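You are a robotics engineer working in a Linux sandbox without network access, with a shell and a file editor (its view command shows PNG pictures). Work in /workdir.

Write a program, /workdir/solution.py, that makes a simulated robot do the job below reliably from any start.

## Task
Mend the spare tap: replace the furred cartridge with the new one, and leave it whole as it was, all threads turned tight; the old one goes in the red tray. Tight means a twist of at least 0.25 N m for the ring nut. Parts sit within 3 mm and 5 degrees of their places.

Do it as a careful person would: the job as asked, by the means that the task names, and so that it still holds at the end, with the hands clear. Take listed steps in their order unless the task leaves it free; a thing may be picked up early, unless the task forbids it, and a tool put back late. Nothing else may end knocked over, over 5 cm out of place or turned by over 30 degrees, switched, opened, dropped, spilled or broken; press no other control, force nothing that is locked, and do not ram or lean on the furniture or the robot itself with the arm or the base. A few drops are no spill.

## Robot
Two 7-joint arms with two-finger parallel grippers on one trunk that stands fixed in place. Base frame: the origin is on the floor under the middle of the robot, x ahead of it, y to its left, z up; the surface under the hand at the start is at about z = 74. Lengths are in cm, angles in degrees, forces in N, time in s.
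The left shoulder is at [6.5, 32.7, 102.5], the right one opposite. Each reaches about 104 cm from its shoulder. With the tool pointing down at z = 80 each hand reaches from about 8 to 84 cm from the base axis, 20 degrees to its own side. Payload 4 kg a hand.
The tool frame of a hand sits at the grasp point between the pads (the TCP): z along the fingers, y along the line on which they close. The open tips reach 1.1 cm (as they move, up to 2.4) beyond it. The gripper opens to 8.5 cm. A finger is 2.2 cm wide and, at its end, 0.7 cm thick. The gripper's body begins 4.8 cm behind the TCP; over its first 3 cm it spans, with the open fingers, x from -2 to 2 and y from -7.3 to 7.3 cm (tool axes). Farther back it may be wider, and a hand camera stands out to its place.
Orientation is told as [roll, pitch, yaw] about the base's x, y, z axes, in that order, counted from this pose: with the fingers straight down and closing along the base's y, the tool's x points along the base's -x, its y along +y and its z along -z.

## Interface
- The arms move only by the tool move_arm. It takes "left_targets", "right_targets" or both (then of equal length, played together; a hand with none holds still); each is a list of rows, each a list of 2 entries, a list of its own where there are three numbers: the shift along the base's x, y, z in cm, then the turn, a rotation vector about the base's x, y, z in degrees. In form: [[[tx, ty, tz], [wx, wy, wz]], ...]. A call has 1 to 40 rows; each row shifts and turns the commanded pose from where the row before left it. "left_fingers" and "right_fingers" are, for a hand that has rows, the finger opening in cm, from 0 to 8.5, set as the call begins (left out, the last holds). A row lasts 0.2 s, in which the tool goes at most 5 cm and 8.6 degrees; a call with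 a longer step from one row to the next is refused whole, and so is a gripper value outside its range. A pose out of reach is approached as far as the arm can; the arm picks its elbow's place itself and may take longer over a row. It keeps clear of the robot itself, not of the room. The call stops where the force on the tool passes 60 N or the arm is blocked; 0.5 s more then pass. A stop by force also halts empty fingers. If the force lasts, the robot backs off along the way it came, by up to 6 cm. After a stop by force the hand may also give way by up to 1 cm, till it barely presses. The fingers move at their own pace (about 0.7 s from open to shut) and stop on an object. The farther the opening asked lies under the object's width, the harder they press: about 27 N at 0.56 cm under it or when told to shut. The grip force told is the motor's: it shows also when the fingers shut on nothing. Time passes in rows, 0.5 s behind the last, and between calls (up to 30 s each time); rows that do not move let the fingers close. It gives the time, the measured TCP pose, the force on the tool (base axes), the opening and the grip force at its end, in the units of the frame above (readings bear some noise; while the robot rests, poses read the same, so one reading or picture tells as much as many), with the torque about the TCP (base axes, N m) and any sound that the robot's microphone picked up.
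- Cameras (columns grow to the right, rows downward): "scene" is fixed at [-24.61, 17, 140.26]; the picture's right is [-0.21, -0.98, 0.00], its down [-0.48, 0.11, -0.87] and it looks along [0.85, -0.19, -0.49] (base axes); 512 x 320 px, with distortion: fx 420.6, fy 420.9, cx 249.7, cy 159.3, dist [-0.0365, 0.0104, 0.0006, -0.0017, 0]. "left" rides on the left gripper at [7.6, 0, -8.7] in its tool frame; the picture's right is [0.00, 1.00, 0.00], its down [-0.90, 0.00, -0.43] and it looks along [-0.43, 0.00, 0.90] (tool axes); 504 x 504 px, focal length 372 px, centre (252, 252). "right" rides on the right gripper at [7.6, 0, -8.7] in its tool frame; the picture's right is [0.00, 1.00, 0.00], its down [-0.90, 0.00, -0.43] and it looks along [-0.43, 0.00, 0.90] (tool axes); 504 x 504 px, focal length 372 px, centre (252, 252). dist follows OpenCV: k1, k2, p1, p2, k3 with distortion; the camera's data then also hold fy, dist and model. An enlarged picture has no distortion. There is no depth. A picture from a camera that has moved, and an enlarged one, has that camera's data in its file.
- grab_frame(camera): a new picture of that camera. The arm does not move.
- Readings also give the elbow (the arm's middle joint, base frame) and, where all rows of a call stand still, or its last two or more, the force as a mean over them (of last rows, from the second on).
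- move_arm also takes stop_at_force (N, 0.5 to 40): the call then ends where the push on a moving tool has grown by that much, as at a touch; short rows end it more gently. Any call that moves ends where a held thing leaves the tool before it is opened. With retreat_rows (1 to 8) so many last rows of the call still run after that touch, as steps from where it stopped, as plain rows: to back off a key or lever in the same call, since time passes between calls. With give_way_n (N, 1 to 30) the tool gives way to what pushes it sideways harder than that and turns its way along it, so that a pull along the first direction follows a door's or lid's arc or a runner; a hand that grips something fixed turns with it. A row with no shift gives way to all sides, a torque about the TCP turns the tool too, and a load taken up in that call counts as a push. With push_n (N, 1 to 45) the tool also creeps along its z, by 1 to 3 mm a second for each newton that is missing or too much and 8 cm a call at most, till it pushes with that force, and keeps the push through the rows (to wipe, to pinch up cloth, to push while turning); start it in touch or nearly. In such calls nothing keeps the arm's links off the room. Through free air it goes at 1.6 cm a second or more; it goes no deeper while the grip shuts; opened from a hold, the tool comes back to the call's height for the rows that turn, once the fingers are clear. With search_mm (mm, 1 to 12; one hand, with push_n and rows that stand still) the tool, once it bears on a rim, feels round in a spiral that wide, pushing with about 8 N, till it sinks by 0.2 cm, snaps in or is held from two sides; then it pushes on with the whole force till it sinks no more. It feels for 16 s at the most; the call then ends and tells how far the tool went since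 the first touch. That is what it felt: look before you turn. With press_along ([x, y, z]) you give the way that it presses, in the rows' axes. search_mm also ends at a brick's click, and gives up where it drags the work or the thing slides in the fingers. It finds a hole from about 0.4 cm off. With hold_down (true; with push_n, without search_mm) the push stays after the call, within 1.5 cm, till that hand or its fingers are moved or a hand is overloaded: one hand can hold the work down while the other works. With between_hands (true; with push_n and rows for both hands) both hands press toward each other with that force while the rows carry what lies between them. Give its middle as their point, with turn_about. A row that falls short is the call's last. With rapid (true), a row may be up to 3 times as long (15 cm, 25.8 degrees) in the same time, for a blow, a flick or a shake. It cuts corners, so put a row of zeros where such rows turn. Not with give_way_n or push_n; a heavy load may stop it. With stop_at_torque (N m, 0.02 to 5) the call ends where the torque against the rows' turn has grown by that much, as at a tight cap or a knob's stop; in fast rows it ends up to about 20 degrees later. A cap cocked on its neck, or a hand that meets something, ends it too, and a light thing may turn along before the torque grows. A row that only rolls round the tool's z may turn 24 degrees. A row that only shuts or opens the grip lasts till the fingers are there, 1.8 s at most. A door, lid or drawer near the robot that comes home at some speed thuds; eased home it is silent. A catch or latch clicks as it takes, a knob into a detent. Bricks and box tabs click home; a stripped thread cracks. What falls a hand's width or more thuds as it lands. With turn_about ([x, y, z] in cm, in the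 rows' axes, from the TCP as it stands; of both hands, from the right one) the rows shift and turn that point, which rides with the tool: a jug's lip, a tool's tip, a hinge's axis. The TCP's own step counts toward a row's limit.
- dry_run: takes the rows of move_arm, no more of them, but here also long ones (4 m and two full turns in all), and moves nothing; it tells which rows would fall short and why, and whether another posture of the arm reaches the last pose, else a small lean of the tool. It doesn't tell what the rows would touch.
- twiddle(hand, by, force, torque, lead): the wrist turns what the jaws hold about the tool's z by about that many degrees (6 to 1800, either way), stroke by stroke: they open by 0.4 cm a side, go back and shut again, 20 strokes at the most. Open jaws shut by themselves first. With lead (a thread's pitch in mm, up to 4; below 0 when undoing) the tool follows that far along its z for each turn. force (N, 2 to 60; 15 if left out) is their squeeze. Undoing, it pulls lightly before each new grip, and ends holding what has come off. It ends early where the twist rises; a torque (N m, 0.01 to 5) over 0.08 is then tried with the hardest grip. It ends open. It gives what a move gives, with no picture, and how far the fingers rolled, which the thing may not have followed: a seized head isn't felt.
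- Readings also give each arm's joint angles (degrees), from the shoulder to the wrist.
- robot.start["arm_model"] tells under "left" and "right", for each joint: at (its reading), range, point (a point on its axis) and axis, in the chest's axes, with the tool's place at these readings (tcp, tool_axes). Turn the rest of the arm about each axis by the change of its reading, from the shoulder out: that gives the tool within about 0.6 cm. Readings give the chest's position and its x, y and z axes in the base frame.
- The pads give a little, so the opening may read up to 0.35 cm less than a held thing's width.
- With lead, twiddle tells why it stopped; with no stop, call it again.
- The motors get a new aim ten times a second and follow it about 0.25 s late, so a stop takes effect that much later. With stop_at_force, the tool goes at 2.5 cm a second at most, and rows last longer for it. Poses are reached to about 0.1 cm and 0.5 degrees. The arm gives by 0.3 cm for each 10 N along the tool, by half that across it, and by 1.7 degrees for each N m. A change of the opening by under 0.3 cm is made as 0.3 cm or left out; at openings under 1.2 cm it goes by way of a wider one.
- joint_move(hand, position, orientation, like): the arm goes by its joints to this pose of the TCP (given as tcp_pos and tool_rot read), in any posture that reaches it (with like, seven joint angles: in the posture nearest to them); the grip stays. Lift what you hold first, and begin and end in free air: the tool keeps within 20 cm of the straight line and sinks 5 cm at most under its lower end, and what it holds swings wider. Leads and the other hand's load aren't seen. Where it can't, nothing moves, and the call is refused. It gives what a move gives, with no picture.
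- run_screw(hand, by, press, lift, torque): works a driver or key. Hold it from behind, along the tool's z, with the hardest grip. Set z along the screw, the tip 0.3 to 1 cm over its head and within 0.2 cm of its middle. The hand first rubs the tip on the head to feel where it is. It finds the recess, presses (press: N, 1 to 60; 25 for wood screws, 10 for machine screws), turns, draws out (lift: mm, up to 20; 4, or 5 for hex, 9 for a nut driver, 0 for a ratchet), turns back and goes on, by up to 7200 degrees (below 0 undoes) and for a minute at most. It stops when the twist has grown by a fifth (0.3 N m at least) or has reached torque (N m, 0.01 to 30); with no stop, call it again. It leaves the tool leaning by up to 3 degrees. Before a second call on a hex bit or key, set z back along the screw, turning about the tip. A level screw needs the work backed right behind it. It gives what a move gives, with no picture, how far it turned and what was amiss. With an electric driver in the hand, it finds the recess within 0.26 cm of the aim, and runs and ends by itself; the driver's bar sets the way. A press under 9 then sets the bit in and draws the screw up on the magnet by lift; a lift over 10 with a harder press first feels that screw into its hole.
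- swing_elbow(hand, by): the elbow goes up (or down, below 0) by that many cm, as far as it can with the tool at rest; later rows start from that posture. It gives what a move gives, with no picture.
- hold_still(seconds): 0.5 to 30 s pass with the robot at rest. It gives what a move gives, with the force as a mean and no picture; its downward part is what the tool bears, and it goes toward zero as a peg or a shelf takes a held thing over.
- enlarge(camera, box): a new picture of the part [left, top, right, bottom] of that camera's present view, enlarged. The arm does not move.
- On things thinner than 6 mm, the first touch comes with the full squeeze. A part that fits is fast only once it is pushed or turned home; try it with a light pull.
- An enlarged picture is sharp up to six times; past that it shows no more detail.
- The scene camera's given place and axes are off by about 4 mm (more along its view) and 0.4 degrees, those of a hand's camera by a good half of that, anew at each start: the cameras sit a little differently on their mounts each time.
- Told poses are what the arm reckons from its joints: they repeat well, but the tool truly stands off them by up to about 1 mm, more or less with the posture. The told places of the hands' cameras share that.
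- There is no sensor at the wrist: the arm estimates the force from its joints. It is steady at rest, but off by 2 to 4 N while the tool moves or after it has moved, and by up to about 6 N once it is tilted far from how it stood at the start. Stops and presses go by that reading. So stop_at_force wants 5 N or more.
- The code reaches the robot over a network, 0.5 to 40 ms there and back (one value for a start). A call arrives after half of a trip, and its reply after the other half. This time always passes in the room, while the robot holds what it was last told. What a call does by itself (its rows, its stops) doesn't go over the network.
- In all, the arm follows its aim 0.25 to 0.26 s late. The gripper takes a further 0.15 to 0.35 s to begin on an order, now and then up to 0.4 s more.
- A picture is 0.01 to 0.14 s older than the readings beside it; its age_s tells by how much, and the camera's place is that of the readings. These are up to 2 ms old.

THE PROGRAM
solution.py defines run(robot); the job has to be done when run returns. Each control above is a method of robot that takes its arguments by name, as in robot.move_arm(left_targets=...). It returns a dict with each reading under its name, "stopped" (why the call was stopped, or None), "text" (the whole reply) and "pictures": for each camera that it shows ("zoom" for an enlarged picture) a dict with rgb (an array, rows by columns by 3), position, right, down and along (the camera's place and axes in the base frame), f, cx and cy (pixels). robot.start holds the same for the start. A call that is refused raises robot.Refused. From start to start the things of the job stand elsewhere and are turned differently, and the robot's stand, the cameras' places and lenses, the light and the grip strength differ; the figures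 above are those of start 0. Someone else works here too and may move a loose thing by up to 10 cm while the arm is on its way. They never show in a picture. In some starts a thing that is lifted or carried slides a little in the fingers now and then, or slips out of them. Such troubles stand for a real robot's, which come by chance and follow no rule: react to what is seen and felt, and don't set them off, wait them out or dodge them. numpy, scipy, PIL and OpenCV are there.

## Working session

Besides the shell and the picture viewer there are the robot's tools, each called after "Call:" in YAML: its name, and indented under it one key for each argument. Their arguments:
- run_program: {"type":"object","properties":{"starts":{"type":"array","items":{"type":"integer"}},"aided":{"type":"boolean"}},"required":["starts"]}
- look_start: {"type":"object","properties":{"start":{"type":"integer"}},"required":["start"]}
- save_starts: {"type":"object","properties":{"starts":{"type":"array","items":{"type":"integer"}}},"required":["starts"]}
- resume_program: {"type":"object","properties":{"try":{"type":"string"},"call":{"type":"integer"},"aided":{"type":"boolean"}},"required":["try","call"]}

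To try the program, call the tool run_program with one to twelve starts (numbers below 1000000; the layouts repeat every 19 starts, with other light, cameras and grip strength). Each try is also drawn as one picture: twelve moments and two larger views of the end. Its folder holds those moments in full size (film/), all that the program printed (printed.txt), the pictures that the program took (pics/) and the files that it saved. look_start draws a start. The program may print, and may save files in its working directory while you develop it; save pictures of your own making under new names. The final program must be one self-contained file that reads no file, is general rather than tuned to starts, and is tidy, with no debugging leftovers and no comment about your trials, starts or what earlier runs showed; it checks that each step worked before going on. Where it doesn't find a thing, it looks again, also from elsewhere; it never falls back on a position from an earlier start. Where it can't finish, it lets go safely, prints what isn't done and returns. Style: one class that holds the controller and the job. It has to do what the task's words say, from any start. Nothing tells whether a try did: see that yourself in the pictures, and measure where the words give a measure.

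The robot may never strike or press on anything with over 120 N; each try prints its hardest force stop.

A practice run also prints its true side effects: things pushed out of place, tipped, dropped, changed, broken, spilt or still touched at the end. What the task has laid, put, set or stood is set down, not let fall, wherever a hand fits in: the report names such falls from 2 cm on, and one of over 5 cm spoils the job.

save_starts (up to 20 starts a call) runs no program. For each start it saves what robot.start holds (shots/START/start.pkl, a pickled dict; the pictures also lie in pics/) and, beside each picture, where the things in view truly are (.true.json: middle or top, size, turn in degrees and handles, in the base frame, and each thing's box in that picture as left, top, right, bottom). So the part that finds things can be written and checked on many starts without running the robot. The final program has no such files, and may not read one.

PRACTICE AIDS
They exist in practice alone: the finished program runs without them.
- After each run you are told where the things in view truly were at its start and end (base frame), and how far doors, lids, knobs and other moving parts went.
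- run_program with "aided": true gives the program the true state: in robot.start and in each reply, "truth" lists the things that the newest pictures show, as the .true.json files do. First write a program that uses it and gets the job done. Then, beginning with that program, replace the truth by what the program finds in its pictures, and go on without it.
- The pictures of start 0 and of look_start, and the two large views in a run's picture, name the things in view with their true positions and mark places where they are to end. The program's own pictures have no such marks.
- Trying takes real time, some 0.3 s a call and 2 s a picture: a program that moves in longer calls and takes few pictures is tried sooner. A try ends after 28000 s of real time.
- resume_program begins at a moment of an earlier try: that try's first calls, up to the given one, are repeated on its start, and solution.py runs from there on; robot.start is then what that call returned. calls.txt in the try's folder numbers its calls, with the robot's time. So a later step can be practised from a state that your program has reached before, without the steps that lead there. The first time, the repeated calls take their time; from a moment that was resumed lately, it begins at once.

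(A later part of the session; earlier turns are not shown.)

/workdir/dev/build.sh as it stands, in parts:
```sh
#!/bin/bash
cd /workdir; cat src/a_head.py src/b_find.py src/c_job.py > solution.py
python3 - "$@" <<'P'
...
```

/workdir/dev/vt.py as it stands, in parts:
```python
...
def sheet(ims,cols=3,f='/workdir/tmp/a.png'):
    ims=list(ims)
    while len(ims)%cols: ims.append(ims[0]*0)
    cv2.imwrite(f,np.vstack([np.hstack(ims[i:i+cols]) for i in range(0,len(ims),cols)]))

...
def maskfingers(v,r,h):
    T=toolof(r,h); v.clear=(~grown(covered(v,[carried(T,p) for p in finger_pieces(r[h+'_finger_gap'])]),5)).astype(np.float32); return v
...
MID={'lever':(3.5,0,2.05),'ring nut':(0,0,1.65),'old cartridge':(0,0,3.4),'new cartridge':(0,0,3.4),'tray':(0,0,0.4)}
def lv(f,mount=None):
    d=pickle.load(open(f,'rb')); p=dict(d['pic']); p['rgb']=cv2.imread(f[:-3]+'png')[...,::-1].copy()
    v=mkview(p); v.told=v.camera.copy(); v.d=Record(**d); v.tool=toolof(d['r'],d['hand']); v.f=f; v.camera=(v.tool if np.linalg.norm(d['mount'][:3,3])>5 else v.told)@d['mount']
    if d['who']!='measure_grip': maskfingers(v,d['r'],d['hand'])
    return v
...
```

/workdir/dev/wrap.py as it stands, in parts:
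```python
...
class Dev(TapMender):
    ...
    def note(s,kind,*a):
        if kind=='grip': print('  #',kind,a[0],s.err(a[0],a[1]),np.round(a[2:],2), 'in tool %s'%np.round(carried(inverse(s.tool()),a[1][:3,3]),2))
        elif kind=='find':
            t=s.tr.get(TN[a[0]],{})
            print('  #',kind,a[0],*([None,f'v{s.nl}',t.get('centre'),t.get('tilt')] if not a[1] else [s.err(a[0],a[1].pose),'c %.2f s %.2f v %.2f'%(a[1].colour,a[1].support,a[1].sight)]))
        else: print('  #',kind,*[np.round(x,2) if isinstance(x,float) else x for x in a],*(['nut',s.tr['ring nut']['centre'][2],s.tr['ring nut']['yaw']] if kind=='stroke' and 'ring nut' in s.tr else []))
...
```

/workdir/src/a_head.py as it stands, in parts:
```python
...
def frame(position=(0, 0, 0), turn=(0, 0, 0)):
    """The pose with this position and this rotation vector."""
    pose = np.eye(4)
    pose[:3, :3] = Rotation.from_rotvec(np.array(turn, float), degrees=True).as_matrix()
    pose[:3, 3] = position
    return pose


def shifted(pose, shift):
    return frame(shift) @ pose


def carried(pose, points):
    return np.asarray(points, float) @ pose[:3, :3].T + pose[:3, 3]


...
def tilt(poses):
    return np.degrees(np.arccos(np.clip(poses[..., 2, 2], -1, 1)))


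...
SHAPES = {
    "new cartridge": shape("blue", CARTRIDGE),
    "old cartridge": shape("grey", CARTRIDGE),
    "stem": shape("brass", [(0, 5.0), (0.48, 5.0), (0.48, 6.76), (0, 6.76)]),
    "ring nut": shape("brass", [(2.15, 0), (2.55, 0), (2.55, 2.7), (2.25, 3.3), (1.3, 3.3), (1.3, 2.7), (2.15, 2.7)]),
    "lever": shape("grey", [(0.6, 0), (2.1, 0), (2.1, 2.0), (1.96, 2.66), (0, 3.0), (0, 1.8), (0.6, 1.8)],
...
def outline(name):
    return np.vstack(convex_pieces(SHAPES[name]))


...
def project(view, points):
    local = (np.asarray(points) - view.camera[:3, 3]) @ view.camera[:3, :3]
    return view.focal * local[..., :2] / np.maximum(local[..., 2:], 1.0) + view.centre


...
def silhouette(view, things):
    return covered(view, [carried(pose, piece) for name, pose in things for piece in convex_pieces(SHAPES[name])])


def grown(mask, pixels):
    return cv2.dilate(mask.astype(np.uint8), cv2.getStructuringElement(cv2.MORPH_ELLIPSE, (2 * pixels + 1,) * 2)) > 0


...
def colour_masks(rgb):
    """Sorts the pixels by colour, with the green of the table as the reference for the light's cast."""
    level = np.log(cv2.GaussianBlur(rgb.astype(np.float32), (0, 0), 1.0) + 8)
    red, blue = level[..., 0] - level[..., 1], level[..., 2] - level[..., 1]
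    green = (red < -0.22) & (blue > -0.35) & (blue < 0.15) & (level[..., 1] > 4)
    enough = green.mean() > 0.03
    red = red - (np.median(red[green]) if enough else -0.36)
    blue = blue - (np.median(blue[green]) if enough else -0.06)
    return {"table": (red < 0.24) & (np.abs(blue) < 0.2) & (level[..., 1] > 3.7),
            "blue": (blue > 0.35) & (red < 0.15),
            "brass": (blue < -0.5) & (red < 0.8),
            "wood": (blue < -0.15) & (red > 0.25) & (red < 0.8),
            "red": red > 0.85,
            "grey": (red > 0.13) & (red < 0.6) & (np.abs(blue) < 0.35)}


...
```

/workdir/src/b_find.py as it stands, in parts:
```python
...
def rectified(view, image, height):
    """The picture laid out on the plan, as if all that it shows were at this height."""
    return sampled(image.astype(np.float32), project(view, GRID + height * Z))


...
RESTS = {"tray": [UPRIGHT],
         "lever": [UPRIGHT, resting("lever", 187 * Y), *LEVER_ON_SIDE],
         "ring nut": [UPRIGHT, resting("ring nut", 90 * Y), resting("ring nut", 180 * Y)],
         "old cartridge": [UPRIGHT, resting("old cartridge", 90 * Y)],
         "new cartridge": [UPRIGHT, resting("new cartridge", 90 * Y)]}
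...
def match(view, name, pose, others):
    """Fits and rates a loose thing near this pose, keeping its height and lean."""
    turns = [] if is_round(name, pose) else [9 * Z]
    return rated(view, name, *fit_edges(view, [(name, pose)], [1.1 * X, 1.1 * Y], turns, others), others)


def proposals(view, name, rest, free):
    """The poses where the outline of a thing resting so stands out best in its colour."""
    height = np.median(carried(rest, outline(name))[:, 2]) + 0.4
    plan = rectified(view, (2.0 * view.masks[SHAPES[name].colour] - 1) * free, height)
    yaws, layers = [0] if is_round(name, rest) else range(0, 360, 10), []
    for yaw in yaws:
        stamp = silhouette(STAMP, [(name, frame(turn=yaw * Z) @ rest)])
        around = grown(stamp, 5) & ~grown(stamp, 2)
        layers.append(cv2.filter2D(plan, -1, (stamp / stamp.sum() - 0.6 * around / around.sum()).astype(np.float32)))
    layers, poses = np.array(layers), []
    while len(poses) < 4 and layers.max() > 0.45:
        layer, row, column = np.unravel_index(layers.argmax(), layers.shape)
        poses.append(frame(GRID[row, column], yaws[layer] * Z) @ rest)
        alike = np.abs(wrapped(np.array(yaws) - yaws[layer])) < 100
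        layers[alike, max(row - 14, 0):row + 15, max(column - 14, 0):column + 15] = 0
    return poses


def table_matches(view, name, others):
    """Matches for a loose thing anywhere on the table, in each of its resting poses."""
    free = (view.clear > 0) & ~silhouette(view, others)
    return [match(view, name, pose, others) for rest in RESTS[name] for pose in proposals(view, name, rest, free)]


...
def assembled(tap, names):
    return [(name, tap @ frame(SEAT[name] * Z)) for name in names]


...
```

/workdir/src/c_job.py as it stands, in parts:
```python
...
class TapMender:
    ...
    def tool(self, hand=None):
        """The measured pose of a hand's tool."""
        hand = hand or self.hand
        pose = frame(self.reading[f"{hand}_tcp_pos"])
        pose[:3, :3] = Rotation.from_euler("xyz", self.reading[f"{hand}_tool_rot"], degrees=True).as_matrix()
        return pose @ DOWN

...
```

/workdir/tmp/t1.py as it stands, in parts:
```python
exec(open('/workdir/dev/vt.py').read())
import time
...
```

```bash
cd /workdir; for s in 2 4 5; do grep -B6 -A3 DROP runs/025_start$s/log.txt | cut -c1-200; echo; done; grep -E '#|>>|The ' runs/025_start4/log.txt | cut -c1-200 | sed -n 3,50p
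```

```text
 20   38.3 travel/rise              l [50.93, 0.12, 93.09] [-0.2, 0.3, -135.2] F [-0.3, -1.8, -2.7] Mz -0.24 g 4.22 J [-8, 70, -75] E [26, 15, 135] 
 21   39.8 travel/travel            l [58.09, 12.49, 93.03] [-0.2, 0.1, -135.2] F [0.0, -3.5, -2.3] Mz -0.01 g 4.22 J [-9, 70, -60] E [30, 21, 135] 
 22   40.5 travel/rise              l [58.13, 12.43, 90.36] [-0.1, 0.3, -135.1] F [-0.3, -1.3, -0.7] Mz -0.1 g 4.22 J [-9, 66, -60] E [30, 20, 134] 
 23   41.6 pass_over/travel         l [58.12, 12.51, 90.39] [-5.3, -9.5, -134.9] F [0.8, -2.6, -0.9] Mz -0.14 g 4.22 J [-13, 81, -57] E [35, 22, 131] 
 24   43.3 travel/set_fingers       l [58.13, 12.52, 90.37] [-5.2, -9.4, -134.9] F [0.6, -2.5, 0.4] Mz -0.15 g 8.47 J [-13, 81, -57] E [35, 22, 131] >> heard: thud, thud
 25   45.3 pass_over/travel         l [58.13, 12.52, 90.37] [-5.2, -9.4, -134.9] F [0.5, -2.5, 0.4] Mz -0.15 g 8.47 J [-13, 81, -57] E [35, 22, 131] 
DROP lever [18.6, 56.5, 2.0] 0
 27   47.0 let_go/set_fingers       l [58.13, 12.52, 90.37] [-5.2, -9.4, -134.9] F [0.6, -2.4, 0.3] Mz -0.13 g 6.39 J [-13, 81, -57] E [35, 22, 131] 
The lever: it slipped out of the fingers; trying again.
 28   47.8 travel/rise              l [58.13, 12.44, 93.03] [-5.2, -9.4, -134.8] F [-0.3, -1.4, -0.8] Mz -0.13 g 6.39 J [-13, 85, -57] E [34, 22, 132] 

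 19   41.1 take/rise                l [40.95, 1.07, 89.32] [0.0, -0.1, 90.2] F [-1.4, -2.2, -1.9] Mz -0.1 g 4.21 J [11, 55, 38] E [26, 22, 138] >> heard: pop
 20   42.8 travel/rise              l [40.89, 1.12, 93.06] [0.0, -0.2, 90.3] F [-2.1, -0.6, -0.5] Mz 0.0 g 4.21 J [10, 61, 38] E [24, 23, 139] 
 21   43.9 travel/travel            l [37.85, 9.63, 93.07] [-0.1, -0.1, 90.2] F [-3.3, -0.8, 1.3] Mz -0.04 g 4.21 J [8, 55, 46] E [20, 28, 142] 
 22   45.3 pass_over/travel         l [37.95, 9.59, 93.08] [21.3, 24.1, 94.7] F [-2.0, -1.7, -1.3] Mz 0.14 g 4.21 J [-19, 62, 80] E [27, 35, 139] 
 23   47.0 travel/set_fingers       l [37.95, 9.57, 93.0] [21.3, 24.1, 94.7] F [-1.9, -1.9, -1.0] Mz 0.1 g 8.53 J [-19, 62, 80] E [27, 35, 139] >> heard: thud
 24   49.0 pass_over/travel         l [37.95, 9.58, 93.0] [21.3, 24.1, 94.7] F [-1.7, -2.0, -1.1] Mz 0.09 g 8.53 J [-19, 62, 80] E [27, 35, 139] 
DROP lever [25.5, 4.2, 75.1] 176
 26   50.5 let_go/set_fingers       l [37.95, 9.57, 93.0] [21.3, 24.1, 94.7] F [-1.7, -2.0, -1.2] Mz 0.1 g 6.45 J [-19, 62, 80] E [27, 35, 139] 
The lever: it slipped out of the fingers; trying again.
 27   51.9 travel/travel            l [37.2, 8.56, 93.04] [0.0, 0.0, 90.4] F [2.3, -0.9, 0.1] Mz 0.02 g 8.53 J [7, 55, 44] E [19, 27, 142] 

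 19   37.1 take/rise                l [43.87, 0.03, 89.17] [-0.2, 0.1, -135.3] F [-0.5, 0.1, -2.1] Mz 0.01 g 4.19 J [-12, 58, -75] E [21, 14, 137] >> heard: pop
 20   38.7 travel/rise              l [43.86, 0.06, 93.1] [-0.2, 0.1, -135.3] F [-0.7, -0.2, -1.9] Mz 0.14 g 4.19 J [-11, 64, -76] E [20, 15, 138] 
 21   39.7 travel/travel            l [44.73, 4.73, 93.03] [-0.1, 0.0, -135.2] F [-0.8, 0.7, -2.8] Mz 0.06 g 4.19 J [-11, 62, -71] E [20, 18, 139] 
 22   40.8 pass_over/travel         l [44.72, 4.75, 93.04] [-5.6, -22.2, -134.0] F [-0.3, 0.8, -0.7] Mz -0.01 g 4.19 J [-27, 80, -56] E [28, 20, 136] 
 23   42.5 travel/set_fingers       l [44.74, 4.74, 93.01] [-5.6, -22.4, -134.1] F [-0.2, 0.8, -0.1] Mz -0.03 g 8.51 J [-27, 80, -56] E [28, 20, 136] >> heard: thud, thud
 24   44.5 pass_over/travel         l [44.74, 4.74, 93.0] [-5.6, -22.4, -134.1] F [-0.3, 0.9, -0.2] Mz -0.02 g 8.51 J [-27, 80, -56] E [28, 20, 136] 
DROP lever [27.1, 28.9, 1.6] 56
 26   46.3 let_go/set_fingers       l [44.74, 4.74, 93.01] [-5.6, -22.4, -134.1] F [-0.3, 0.7, -0.3] Mz -0.03 g 6.44 J [-27, 80, -56] E [28, 20, 136] 
The lever: it slipped out of the fingers; trying again.
 27   47.5 travel/travel            l [44.09, 4.26, 92.98] [0.1, -0.1, -135.1] F [0.8, 0.9, -0.3] Mz 0.12 g 8.51 J [-11, 61, -72] E [20, 17, 139] 

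 19   41.1 take/rise                l [40.95, 1.07, 89.32] [0.0, -0.1, 90.2] F [-1.4, -2.2, -1.9] Mz -0.1 g 4.21 J [11, 55, 38] E [26, 22, 138] >> heard: pop
 23   47.0 travel/set_fingers       l [37.95, 9.57, 93.0] [21.3, 24.1, 94.7] F [-1.9, -1.9, -1.0] Mz 0.1 g 8.53 J [-19, 62, 80] E [27, 35, 139] >> heard: thud
The lever: it slipped out of the fingers; trying again.
  # find lever None v7 [25.5, 4.2, 75.1] 176
  # find lever None v8 [25.5, 4.2, 75.1] 176
  # find lever None v9 [25.5, 4.2, 75.1] 176
  # find lever v10 at [73.7 13.1 76.1] tilt 90 err [51.8  10.61  0.51] eyaw -37.5 ttilt 176 c 0.53 s 0.45 v 1.00
 35  143.1 travel/travel            l [71.17, 16.41, 104.17] [-1.0, 7.3, 88.1] F [-3.0, -0.9, -1.2] Mz 0.04 g 8.53 J [1, 112, 78] E [43, 26, 122] >> left hand out of reach, approached as far as the ar
  # find lever v11 at [67.8 28.1 76.1] tilt 90 err [44.02 27.58  0.51] eyaw 63.9 ttilt 176 c 0.58 s 0.44 v 1.00
  # find lever None v12 [25.5, 4.2, 75.1] 176
  # find lever None v13 [25.5, 4.2, 75.1] 176
  # find lever None v14 [25.5, 4.2, 75.1] 176
  # find lever None v15 [25.5, 4.2, 75.1] 176
  # find lever None v16 [25.5, 4.2, 75.1] 176
  # find lever None v17 [25.5, 4.2, 75.1] 176
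  # find lever None v18 [25.5, 4.2, 75.1] 176
  # find lever v19 at [52.1 28.1 76.1] tilt 90 err [30.47 22.68  0.51] eyaw -19.0 ttilt 176 c 0.48 s 0.48 v 0.99
  # find lever None v20 [25.5, 4.2, 75.1] 176
  # find lever None v21 [25.5, 4.2, 75.1] 176
  # find lever v22 at [82.3 13.8 76.1] tilt 90 err [52.97 10.96  0.51] eyaw 158.8 ttilt 176 c 0.35 s 0.53 v 0.89
  # find lever v23 at [83.4 13.7 76.1] tilt 90 err [54.07 10.93  0.51] eyaw 158.4 ttilt 176 c 0.39 s 0.60 v 1.00
  # find lever None v24 [25.5, 4.2, 75.1] 176
The lever: it is no longer where it was seen; trying again.
  # find lever v25 at [85.2 13.8 76.1] tilt 90 err [55.89 10.91  0.51] eyaw 158.9 ttilt 176 c 0.39 s 0.62 v 1.00
 70  414.6 travel/travel            l [81.64, 13.99, 93.09] [12.7, 10.2, -111.9] F [-1.3, -0.5, 0.9] Mz 0.04 g 6.45 J [-74, 93, -82] E [44, 20, 114] >> left hand out of reach, approached as far as the
  # find lever None v26 [25.5, 4.2, 75.1] 176
The lever: it is no longer where it was seen; trying again.
 73  427.9 travel/rise              l [84.29, 14.49, 84.52] [16.4, 0.0, -79.3] F [-2.0, -1.7, -0.1] Mz 0.06 g 6.45 J [-76, 85, -116] E [46, 21, 109] >> left hand out of reach, approached as far as the
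  # find lever None v27 [25.5, 4.2, 75.1] 176
 75  445.6 travel/rise              l [84.06, 14.59, 87.31] [16.8, -0.1, -79.3] F [0.6, -0.4, -0.5] Mz 0.04 g 6.45 J [-75, 87, -116] E [46, 22, 111] >> left hand out of reach, approached as far as the
  # find lever v28 at [84.2 14.9 78.4] tilt 106 err [55.05 11.73  2.04] eyaw 162.8 ttilt 176 c 0.41 s 0.56 v 0.99
 77  463.0 travel/rise              l [83.93, 14.65, 89.16] [17.2, -0.3, -79.3] F [-2.6, 0.4, 1.2] Mz -0.04 g 6.45 J [-75, 88, -116] E [45, 22, 112] >> left hand out of reach, approached as far as the
The lever: the way to it is blocked; trying again.
 78  464.2 travel/rise              l [83.71, 14.72, 91.04] [17.5, -0.5, -79.3] F [-3.4, -0.8, 0.4] Mz 0.04 g 6.45 J [-74, 89, -116] E [45, 22, 113] >> left hand out of reach, approached as far as the
  # find lever v29 at [83.4 13.8 76.1] tilt 90 err [54.15 10.93  0.51] eyaw 159.1 ttilt 176 c 0.40 s 0.56 v 1.00
 81  487.7 travel/travel            l [82.51, 14.57, 92.81] [16.4, 0.9, -82.6] F [-2.0, -0.1, 0.4] Mz 0.03 g 6.45 J [-79, 92, -112] E [45, 21, 114] >> left hand out of reach, approached as far as the 
  # find lever None v30 [25.5, 4.2, 75.1] 176
The lever: it is no longer where it was seen; trying again.
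 84  499.2 travel/rise              l [82.64, 14.53, 92.11] [16.4, -0.2, -78.9] F [-0.9, 1.3, 0.4] Mz -0.06 g 6.45 J [-79, 91, -116] E [45, 21, 114] >> left hand out of reach, approached as far as the
  # find lever v31 at [84.6 13.9 76.1] tilt 90 err [55.26 10.98  0.51] eyaw 159.6 ttilt 176 c 0.36 s 0.62 v 1.00
 87  506.3 travel/travel            l [82.4, 14.55, 92.84] [-15.2, 6.2, 123.1] F [-2.1, -0.7, -0.3] Mz -0.03 g 6.45 J [-76, 92, 41] E [45, 21, 114] >> left hand out of reach, approached as far as the 
  # find lever None v32 [25.5, 4.2, 75.1] 176
The lever: it is no longer where it was seen; trying again.
 90  510.4 travel/rise              l [83.74, 14.62, 88.02] [-16.5, 0.2, 101.5] F [-1.6, 0.0, -0.7] Mz -0.15 g 6.45 J [-74, 88, 63] E [45, 22, 111] >> left hand out of reach, approached as far as the 
  # find lever None v33 [25.5, 4.2, 75.1] 176
 92  525.7 travel/rise              l [83.61, 14.63, 89.29] [-16.7, 0.4, 101.5] F [-1.4, 0.9, -1.9] Mz -0.06 g 6.45 J [-74, 89, 63] E [45, 22, 112] >> left hand out of reach, approached as far as the 
  # find lever None v34 [25.5, 4.2, 75.1] 176
 94  540.5 travel/rise              l [83.37, 14.71, 91.15] [-17.1, 0.5, 101.4] F [-2.8, -1.0, 0.2] Mz -0.01 g 6.45 J [-74, 90, 64] E [45, 22, 113] >> left hand out of reach, approached as far as the 
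```

View /workdir/runs/025_start4/film.png

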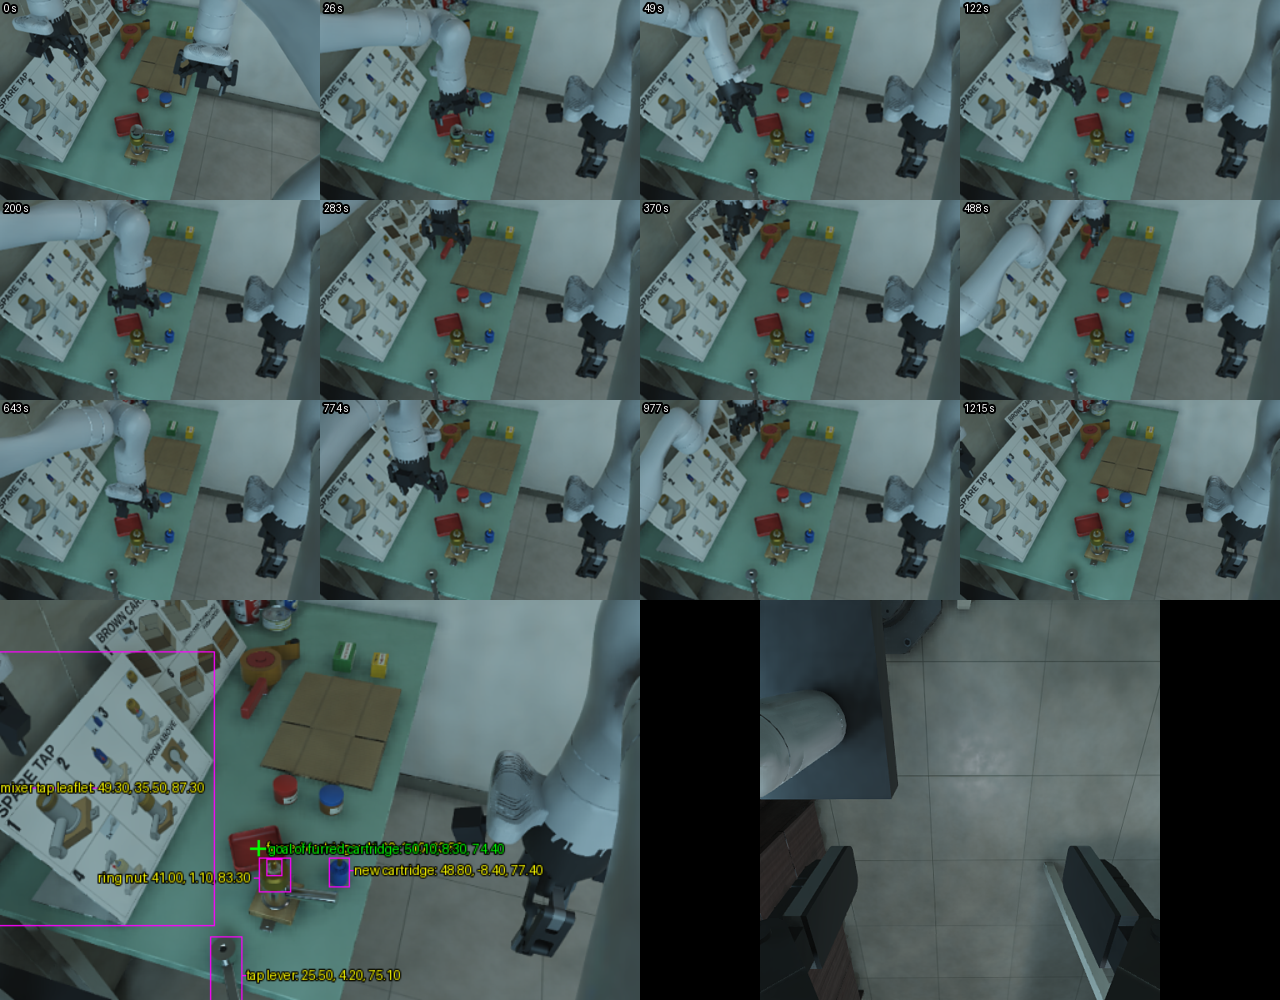

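```bash
cd /workdir && cat > tmp/t4.py <<'P'
exec(open('dev/vt.py').read())
ims=[]
for n in [7,8,9,10,11,19,22,23,25]:
    v=lv(f'runs/025_start4/v{n:02d}.pkl'); im=np.ascontiguousarray(v.rgb[...,::-1]); im=cv2.resize(im,(400,400)); cv2.putText(im,str(n),(5,20),0,0.7,(0,255,255),2); ims.append(im)
sheet(ims,3)
P
python3 tmp/t4.py; nproc
```

```text
2
```

View /workdir/tmp/a.png

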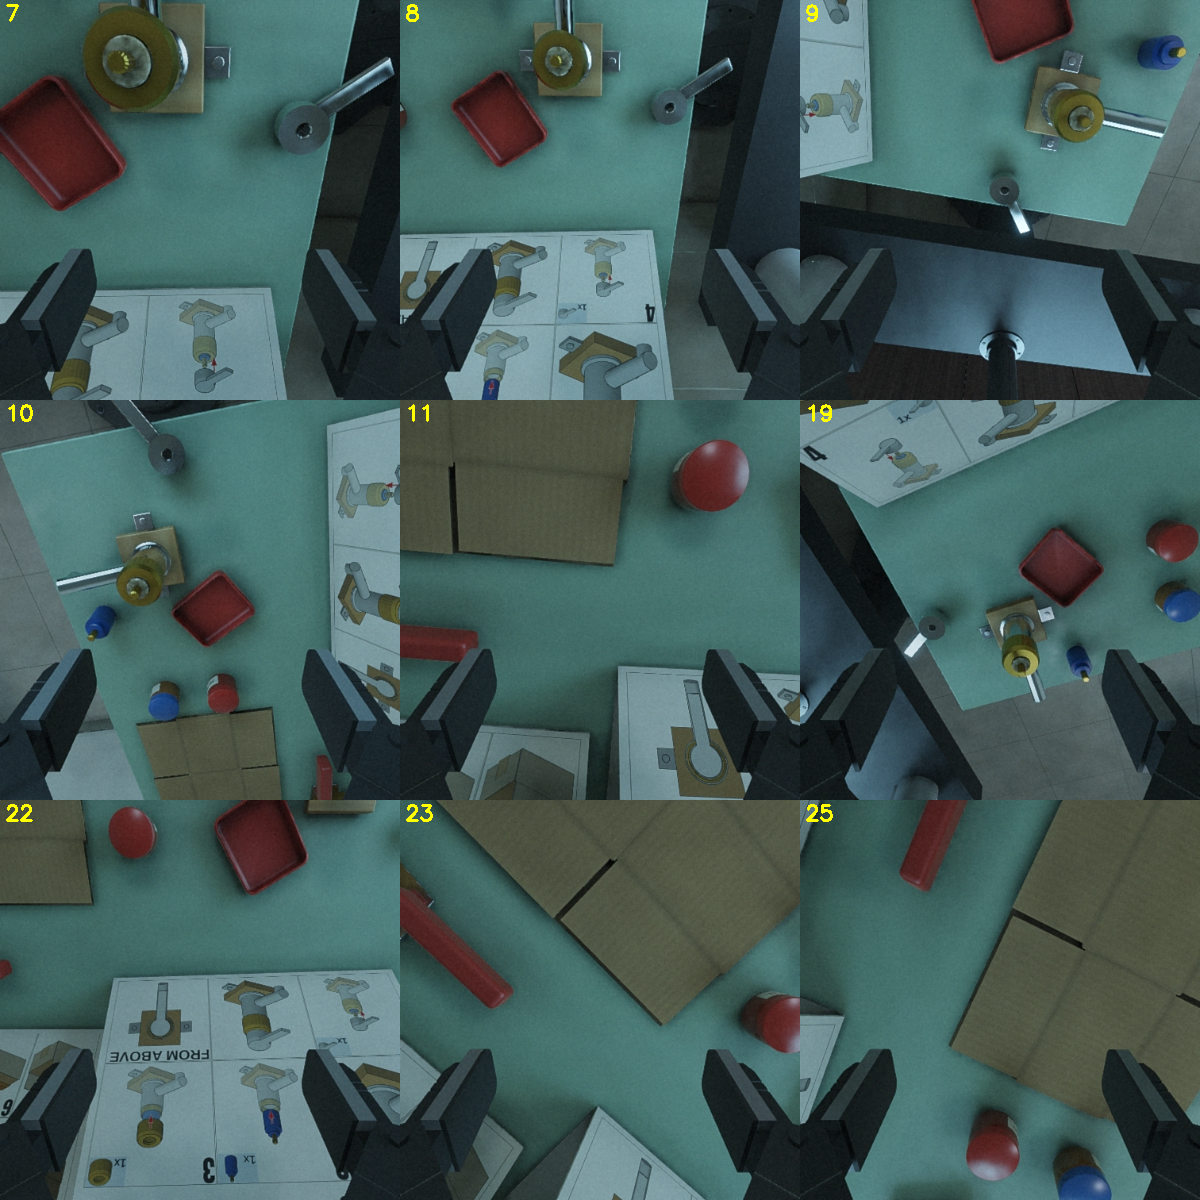

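```bash
cd /workdir && cat > tmp/t4.py <<'P'
exec(open('dev/vt.py').read())
import time
ims=[]
for n in [7,8,9,10,19,23]:
    v=lv(f'runs/025_start4/v{n:02d}.pkl')
    im=np.zeros_like(v.rgb)
    for k,c in dict(table=(0,120,0),grey=(200,200,200),wood=(60,120,160),brass=(0,220,220),red=(0,0,220),blue=(220,0,0)).items(): im[v.masks[k]]=c
    im=cv2.resize(im,(400,400)); cv2.putText(im,str(n),(5,20),0,0.7,(0,255,255),2); ims.append(im)
    others=[(k,p) for k,p in v.d.places.items() if k not in('lever','tray')]+assembled(v.d.tap,['body'])
    t=time.time(); ms=table_matches(v,'lever',others)
    print(n,'t %.1f'%(time.time()-t))
    for m in sorted(ms,key=lambda m:-m.score)[:4]: print('   ',carried(m.pose,MID['lever']),round(tilt(m.pose)),'c %.2f s %.2f v %.2f'%(m.colour,m.support,m.sight))
    for yaw in [32,-148]:
        p=frame(turn=yaw*Z)@RESTS['lever'][1]; p=shifted(p,(np.array([25.5,4.2,0])-carried(p,MID['lever']))*(1,1,0))
        m=match(v,'lever',p,others); print('   true',carried(m.pose,MID['lever']),round(tilt(m.pose)),'c %.2f s %.2f v %.2f'%(m.colour,m.support,m.sight))
sheet(ims,3)
P
python3 tmp/t4.py
```

```text
7 t 2.2
    [25.62  3.96 75.61] 90 c 0.59 s 0.36 v 0.99
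    [28.89 30.15 75.61] 90 c 0.64 s 0.30 v 1.00
    [25.93  3.68 75.61] 90 c 0.55 s 0.32 v 1.00
    [33.94 26.77 75.61] 90 c 0.60 s 0.27 v 1.00
   true [25.44  4.2  75.37] 173 c 0.46 s 0.58 v 1.00
   true [24.72  3.97 75.37] 173 c 0.35 s 0.32 v 0.81
8 t 1.4
    [28.51 30.17 75.61] 90 c 0.40 s 0.41 v 1.00
    [34.14 26.63 75.61] 90 c 0.64 s 0.33 v 1.00
    [33.78 25.36 76.05] 0 c 0.50 s 0.37 v 1.00
    [28.15 31.79 75.61] 90 c 0.26 s 0.44 v 1.00
   true [25.48  4.17 75.37] 173 c 0.42 s 0.56 v 1.00
   true [25.35  4.22 75.37] 173 c 0.42 s 0.24 v 1.00
9 t 1.4
    [34.71 25.34 76.05] 0 c 0.42 s 0.34 v 1.00
    [34.76 26.02 75.37] 173 c 0.47 s 0.32 v 1.00
    [19.63 -6.43 75.37] 173 c 0.38 s 0.33 v 0.85
    [34.82 25.46 75.61] 90 c 0.24 s 0.36 v 1.00
   true [25.48  4.11 75.37] 173 c 0.58 s 0.63 v 1.00
   true [25.8   4.45 75.37] 173 c 0.25 s 0.27 v 1.00
10 t 1.5
    [77.3  14.81 75.61] 90 c 0.53 s 0.45 v 1.00
    [24.25 -6.31 75.61] 90 c 0.40 s 0.44 v 1.00
    [71.26 -3.72 76.05] 0 c 0.44 s 0.31 v 1.00
    [77.65 14.84 75.37] 173 c 0.56 s 0.27 v 1.00
   true [25.51  4.18 75.37] 173 c 0.68 s 0.65 v 0.98
   true [24.3   3.3  75.37] 173 c 0.51 s 0.36 v 0.35
19 t 1.7
    [55.97 26.88 75.61] 90 c 0.48 s 0.48 v 0.99
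    [50.82 26.77 75.61] 90 c 0.50 s 0.47 v 1.00
    [39.45 26.38 75.61] 90 c 0.46 s 0.47 v 1.00
    [44.62 26.48 75.61] 90 c 0.42 s 0.47 v 1.00
   true [25.44  4.22 75.37] 173 c 0.48 s 0.56 v 1.00
   true [24.2   3.47 75.37] 173 c 0.47 s 0.26 v 0.82
23 t 1.8
    [79.45 15.11 75.61] 90 c 0.42 s 0.59 v 1.00
    [79.74 15.14 75.61] 90 c 0.38 s 0.60 v 1.00
    [64.64 27.14 75.61] 90 c 0.52 s 0.35 v 0.98
    [69.6  32.47 75.37] 173 c 0.59 s 0.29 v 0.97
   true [25.5   4.2  75.37] 173 c 0.00 s 0.00 v 0.00
   true [25.5   4.2  75.37] 173 c 0.00 s 0.00 v 0.00
```

View /workdir/tmp/a.png

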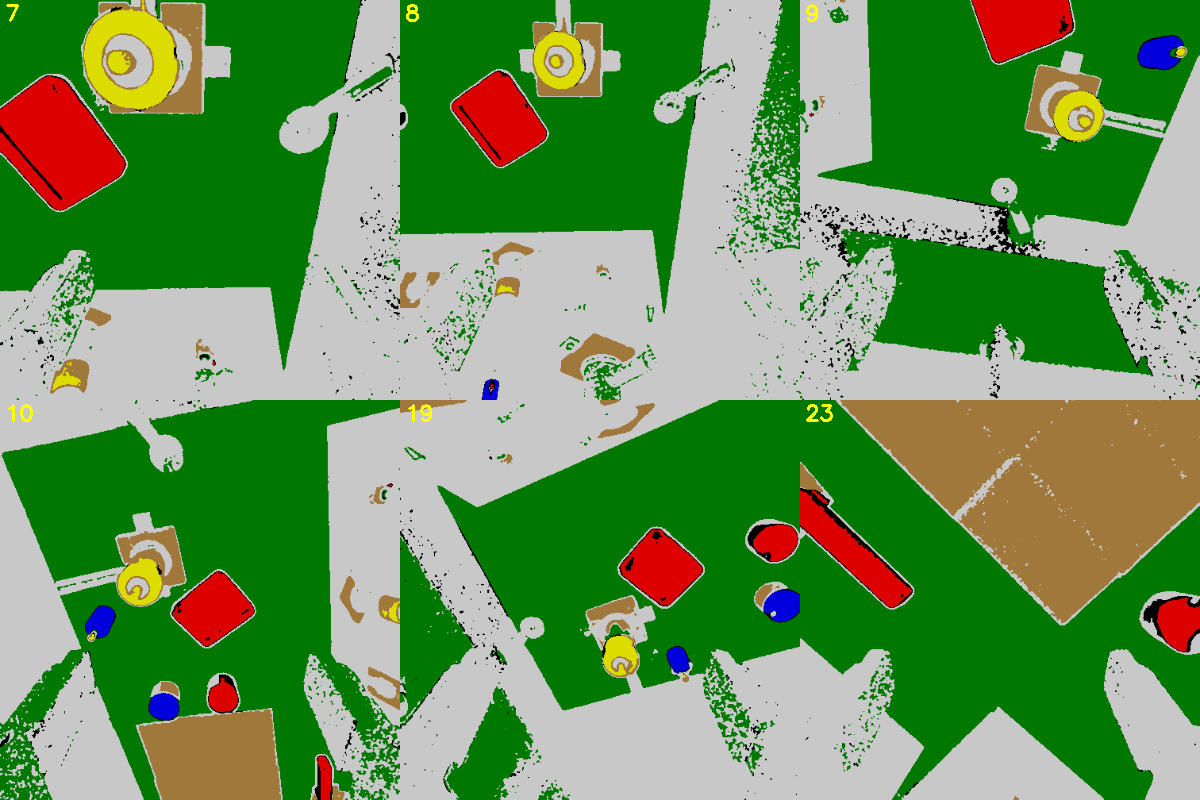

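```bash
cd /workdir && cat > tmp/t5.py <<'P'
exec(open('dev/vt.py').read())
def chroma(rgb):
    level = np.log(cv2.GaussianBlur(rgb.astype(np.float32), (0, 0), 1.0) + 8)
    red, blue = level[..., 0] - level[..., 1], level[..., 2] - level[..., 1]
    green = (red < -0.22) & (blue > -0.35) & (blue < 0.15) & (level[..., 1] > 4)
    enough = green.mean() > 0.03
    return red - (np.median(red[green]) if enough else -0.36), blue - (np.median(blue[green]) if enough else -0.06),level[...,1],np.median(red[green]),np.median(blue[green])
for f,pts in [('025_start4/v09',[(250,380),(200,370),(330,390),(250,340),(100,100),(300,200)]),('025_start4/v19',[(60,370),(100,440),(300,300)])]:
    v=lv(f'runs/{f}.pkl'); r,b,l,mr,mb=chroma(v.rgb); print(f,mr,mb)
    for x,y in pts: print('  ',(x,y),np.round([np.median(a[y-5:y+5,x-5:x+5]) for a in (r,b,l)],2))
# distribution on bare table in all saved views
import collections
out=[]
for f in sorted(glob.glob('runs/02[0-5]*/v*.pkl'))[::4]:
    try: v=lv(f)
    except Exception as e: continue
    if v.d.tap is None: continue
    r,b,l,mr,mb=chroma(v.rgb)
    tap=v.d.tap; P=carried(tap,[(x,y,0) for x in np.arange(-18,5,0.5) for y in np.arange(-9,20,0.5)])
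    uv=project(v,P).round().astype(int); ok=(uv>5).all(1)&(uv<498).all(1); uv=uv[ok]
    th=list(v.d.places.items())+assembled(tap,['base','body'])
    if v.d.held: th.append((v.d.held,v.tool@v.d.grip))
    maskfingers(v,v.d.r,v.d.hand)
    fr=(v.clear>0)&~grown(silhouette(v,th),25)&v.masks['table']
    uv=uv[fr[uv[:,1],uv[:,0]]]
    if len(uv)<100: continue
    R,B=r[uv[:,1],uv[:,0]],b[uv[:,1],uv[:,0]]
    out.append((f[5:-4],np.percentile(R,97),np.percentile(B,97),np.percentile(R+B,97),np.percentile(B,3)))
for k in (1,2,3): print([(o[0],np.round(o[1:],2).tolist()) for o in sorted(out,key=lambda o:-o[k])[:5]])
print(len(out),min(o[4] for o in out))
P
python3 tmp/t5.py
```

```text
025_start4/v09 -0.4064951 -0.008311272
   (250, 380) [0.06 0.15 4.49]
   (200, 370) [0.05 0.15 4.58]
   (330, 390) [0.07 0.13 4.92]
   (250, 340) [0.06 0.15 4.46]
   (100, 100) [-0.06 -0.03  4.78]
   (300, 200) [-0.04 -0.01  5.  ]
025_start4/v19 -0.4411211 -0.020890474
   (60, 370) [0.21 0.02 4.1 ]
   (100, 440) [0.09 0.16 4.61]
   (300, 300) [ 0.34 -0.13  4.63]
[('022_start19/v30', [0.23000000417232513, 0.009999999776482582, 0.20999999344348907, -0.09000000357627869]), ('022_start19/v38', [0.23000000417232513, 0.009999999776482582, 0.20999999344348907, -0.09000000357627869]), ('022_start19/v26', [0.2199999988079071, 0.009999999776482582, 0.20999999344348907, -0.09000000357627869]), ('022_start19/v34', [0.2199999988079071, 0.009999999776482582, 0.20999999344348907, -0.09000000357627869]), ('021_start1/v03', [0.20999999344348907, 0.05000000074505806, 0.2199999988079071, -0.07000000029802322])]
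[('024_start19/v29', [0.019999999552965164, 0.07999999821186066, 0.009999999776482582, -0.03999999910593033]), ('025_start4/v37', [0.07999999821186066, 0.07000000029802322, 0.15000000596046448, 0.0]), ('025_start4/v61', [0.07999999821186066, 0.07000000029802322, 0.15000000596046448, 0.0]), ('021_start9/v10', [-0.009999999776482582, 0.07000000029802322, -0.019999999552965164, -0.05000000074505806]), ('022_start19/v14', [0.11999999731779099, 0.07000000029802322, 0.09000000357627869, -0.07999999821186066])]
[('022_start31/v23', [0.20000000298023224, 0.03999999910593033, 0.23999999463558197, -0.05000000074505806]), ('021_start1/v11', [0.1899999976158142, 0.03999999910593033, 0.23000000417232513, -0.009999999776482582]), ('021_start1/v03', [0.20999999344348907, 0.05000000074505806, 0.2199999988079071, -0.07000000029802322]), ('022_start19/v38', [0.23000000417232513, 0.009999999776482582, 0.20999999344348907, -0.09000000357627869]), ('022_start19/v30', [0.23000000417232513, 0.009999999776482582, 0.20999999344348907, -0.09000000357627869])]
109 -0.1034847
```

```bash
cd /workdir && python3 - <<'P'
s=open('src/a_head.py').read()
s=s.replace('''"table": (red < 0.24) & (np.abs(blue) < 0.2) & (level[..., 1] > 3.7),''','''"table": (red < 0.24) & (blue > -0.2) & (blue < 0.11) & (level[..., 1] > 3.7),''')
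open('src/a_head.py','w').write(s)
s=open('src/b_find.py').read()
s=s.replace('''def proposals(view, name, rest, free):
    """The poses where the outline of a thing resting so stands out best in its colour."""
    height = np.median(carried(rest, outline(name))[:, 2]) + 0.4
    plan = rectified(view, (2.0 * view.masks[SHAPES[name].colour] - 1) * free, height)
''','''def backdrop(view, free, height):
    """The parts of the plan, such as floor and leaflets, that are too broad to be a part and cannot bear one."""
    bearing_ground = view.masks["table"] | view.masks["wood"] | view.masks["red"]
    disc = cv2.getStructuringElement(cv2.MORPH_ELLIPSE, (37, 37)).astype(np.float32)
    other, seen = (cv2.filter2D(rectified(view, mask, height), -1, disc / disc.sum()) for mask in (free & ~bearing_ground, free))
    return grown((other > 0.85 * seen) & (seen > 0.55), 18) & (rectified(view, bearing_ground, height) < 0.5)


def proposals(view, name, rest, free):
    """The poses where the outline of a thing resting so stands out best in its colour."""
    height = np.median(carried(rest, outline(name))[:, 2]) + 0.4
    plan = rectified(view, (2.0 * view.masks[SHAPES[name].colour] - 1) * free, height) * ~backdrop(view, free, height)
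''')
open('src/b_find.py','w').write(s)
P
sed -i 's/^    others=.*/    others=[(k,p) for k,p in v.d.places.items() if k not in("lever","tray")]+assembled(v.d.tap,["body"]); free=(v.clear>0)\&~silhouette(v,others); bd=backdrop(v,free,76); pl=cv2.remap(np.ascontiguousarray(v.rgb[...,::-1]),project(v,GRID+76*Z).astype(np.float32),None,1); pl[bd]=pl[bd]\/\/2+np.uint8([100,0,100]); ims[-1]=pl/' tmp/t4.py; sed -i 's/\[7,8,9,10,19,23\]/[7,8,9,10,19,23,11,22,25]/; s/for yaw in \[32,-148\]/for yaw in []/; s/\[:4\]/[:2]/' tmp/t4.py; python3 tmp/t4.py; grep -h -B2 'left the tool' runs/0*/log.txt | cut -c1-220
```

```text
7 t 2.3
    [25.62  3.96 75.61] 90 c 0.59 s 0.36 v 0.99
    [28.89 30.15 75.61] 90 c 0.64 s 0.30 v 1.00
8 t 1.5
    [28.51 30.17 75.61] 90 c 0.40 s 0.41 v 1.00
    [34.14 26.63 75.61] 90 c 0.64 s 0.33 v 1.00
9 t 1.7
    [34.71 25.34 76.05] 0 c 0.42 s 0.34 v 1.00
    [34.76 26.02 75.37] 173 c 0.47 s 0.32 v 1.00
10 t 1.5
    [77.3  14.81 75.61] 90 c 0.53 s 0.45 v 1.00
    [29.32 30.45 75.61] 90 c 0.55 s 0.41 v 0.98
19 t 1.8
    [55.97 26.88 75.61] 90 c 0.48 s 0.48 v 0.99
    [50.82 26.77 75.61] 90 c 0.50 s 0.47 v 1.00
23 t 1.9
    [79.45 15.11 75.61] 90 c 0.42 s 0.59 v 1.00
    [79.74 15.14 75.61] 90 c 0.38 s 0.60 v 1.00
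11 t 1.9
    [69.52 31.78 75.61] 90 c 0.58 s 0.44 v 1.00
    [77.97 14.93 75.61] 90 c 0.43 s 0.37 v 1.00
22 t 1.7
    [78.47 15.16 75.61] 90 c 0.35 s 0.53 v 0.89
    [77.72 15.06 75.61] 90 c 0.45 s 0.43 v 1.00
25 t 1.9
    [78.51 15.1  75.61] 90 c 0.46 s 0.59 v 1.00
    [80.05 15.18 75.61] 90 c 0.35 s 0.60 v 1.00
   T tap lever [48.6, -2.4, 91.5] -45.0 0 rel [-3.6  -0.01  0.52] ryaw 90 g 4.22 t 13.7
move 15.2 [60.09, -8.9, 92.03] [-0.4, 0.0, -134.9] F [0.0, -0.2, -1.5] M [0.05, 0.02, -0.02] g 2.72 2.2 J7 29.6
   >> heard: thud | stopped in row 6 (right hand): the held thing left the tool; the commanded pose is now the measured one
--
 93  154.0 _run_code/rise           l [50.64, 0.31, 86.6] [0.2, -0.1, -111.1] F [-0.8, -0.4, -1.4] Mz 0.02 g 5.07 J57 -16.7 -92.5 E [26, 12, 133] 
 94  155.1 travel/rise              l [50.73, 0.28, 92.38] [0.2, -0.1, -111.1] F [-1.0, -0.7, -0.9] Mz 0.02 g 5.01 J57 -15.1 -93.9 E [24, 13, 135] 
 95  155.5 hold_over/travel         l [50.69, 0.14, 92.37] [0.2, -0.1, -113.0] F [-1.6, 0.7, 0.9] Mz 0.03 g 4.05 J57 -14.9 -92.3 E [24, 13, 135] >> stopped in row 1 (left hand): the held thing left the tool; the commande
--
151  231.3 close_on/set_fingers     l [57.6, 15.57, 79.04] [0.0, 0.2, -149.8] F [-1.4, 0.3, -1.1] Mz -0.01 g 3.46 J [-13, 49, -39] E [34, 20, 131] 
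152  232.8 take/rise                l [57.51, 15.53, 80.5] [0.0, 0.2, -149.9] F [-1.1, -1.6, -1.0] Mz -0.21 g 3.46 J [-13, 51, -39] E [34, 20, 131] 
153  234.3 travel/rise              l [57.55, 15.52, 93.08] [0.1, 0.3, -149.9] F [-0.5, -0.3, -1.1] Mz -0.11 g 0.0 J [-10, 68, -41] E [29, 22, 136] >> heard: thud | stopped in row 5 (left hand): the held thing left the t
```

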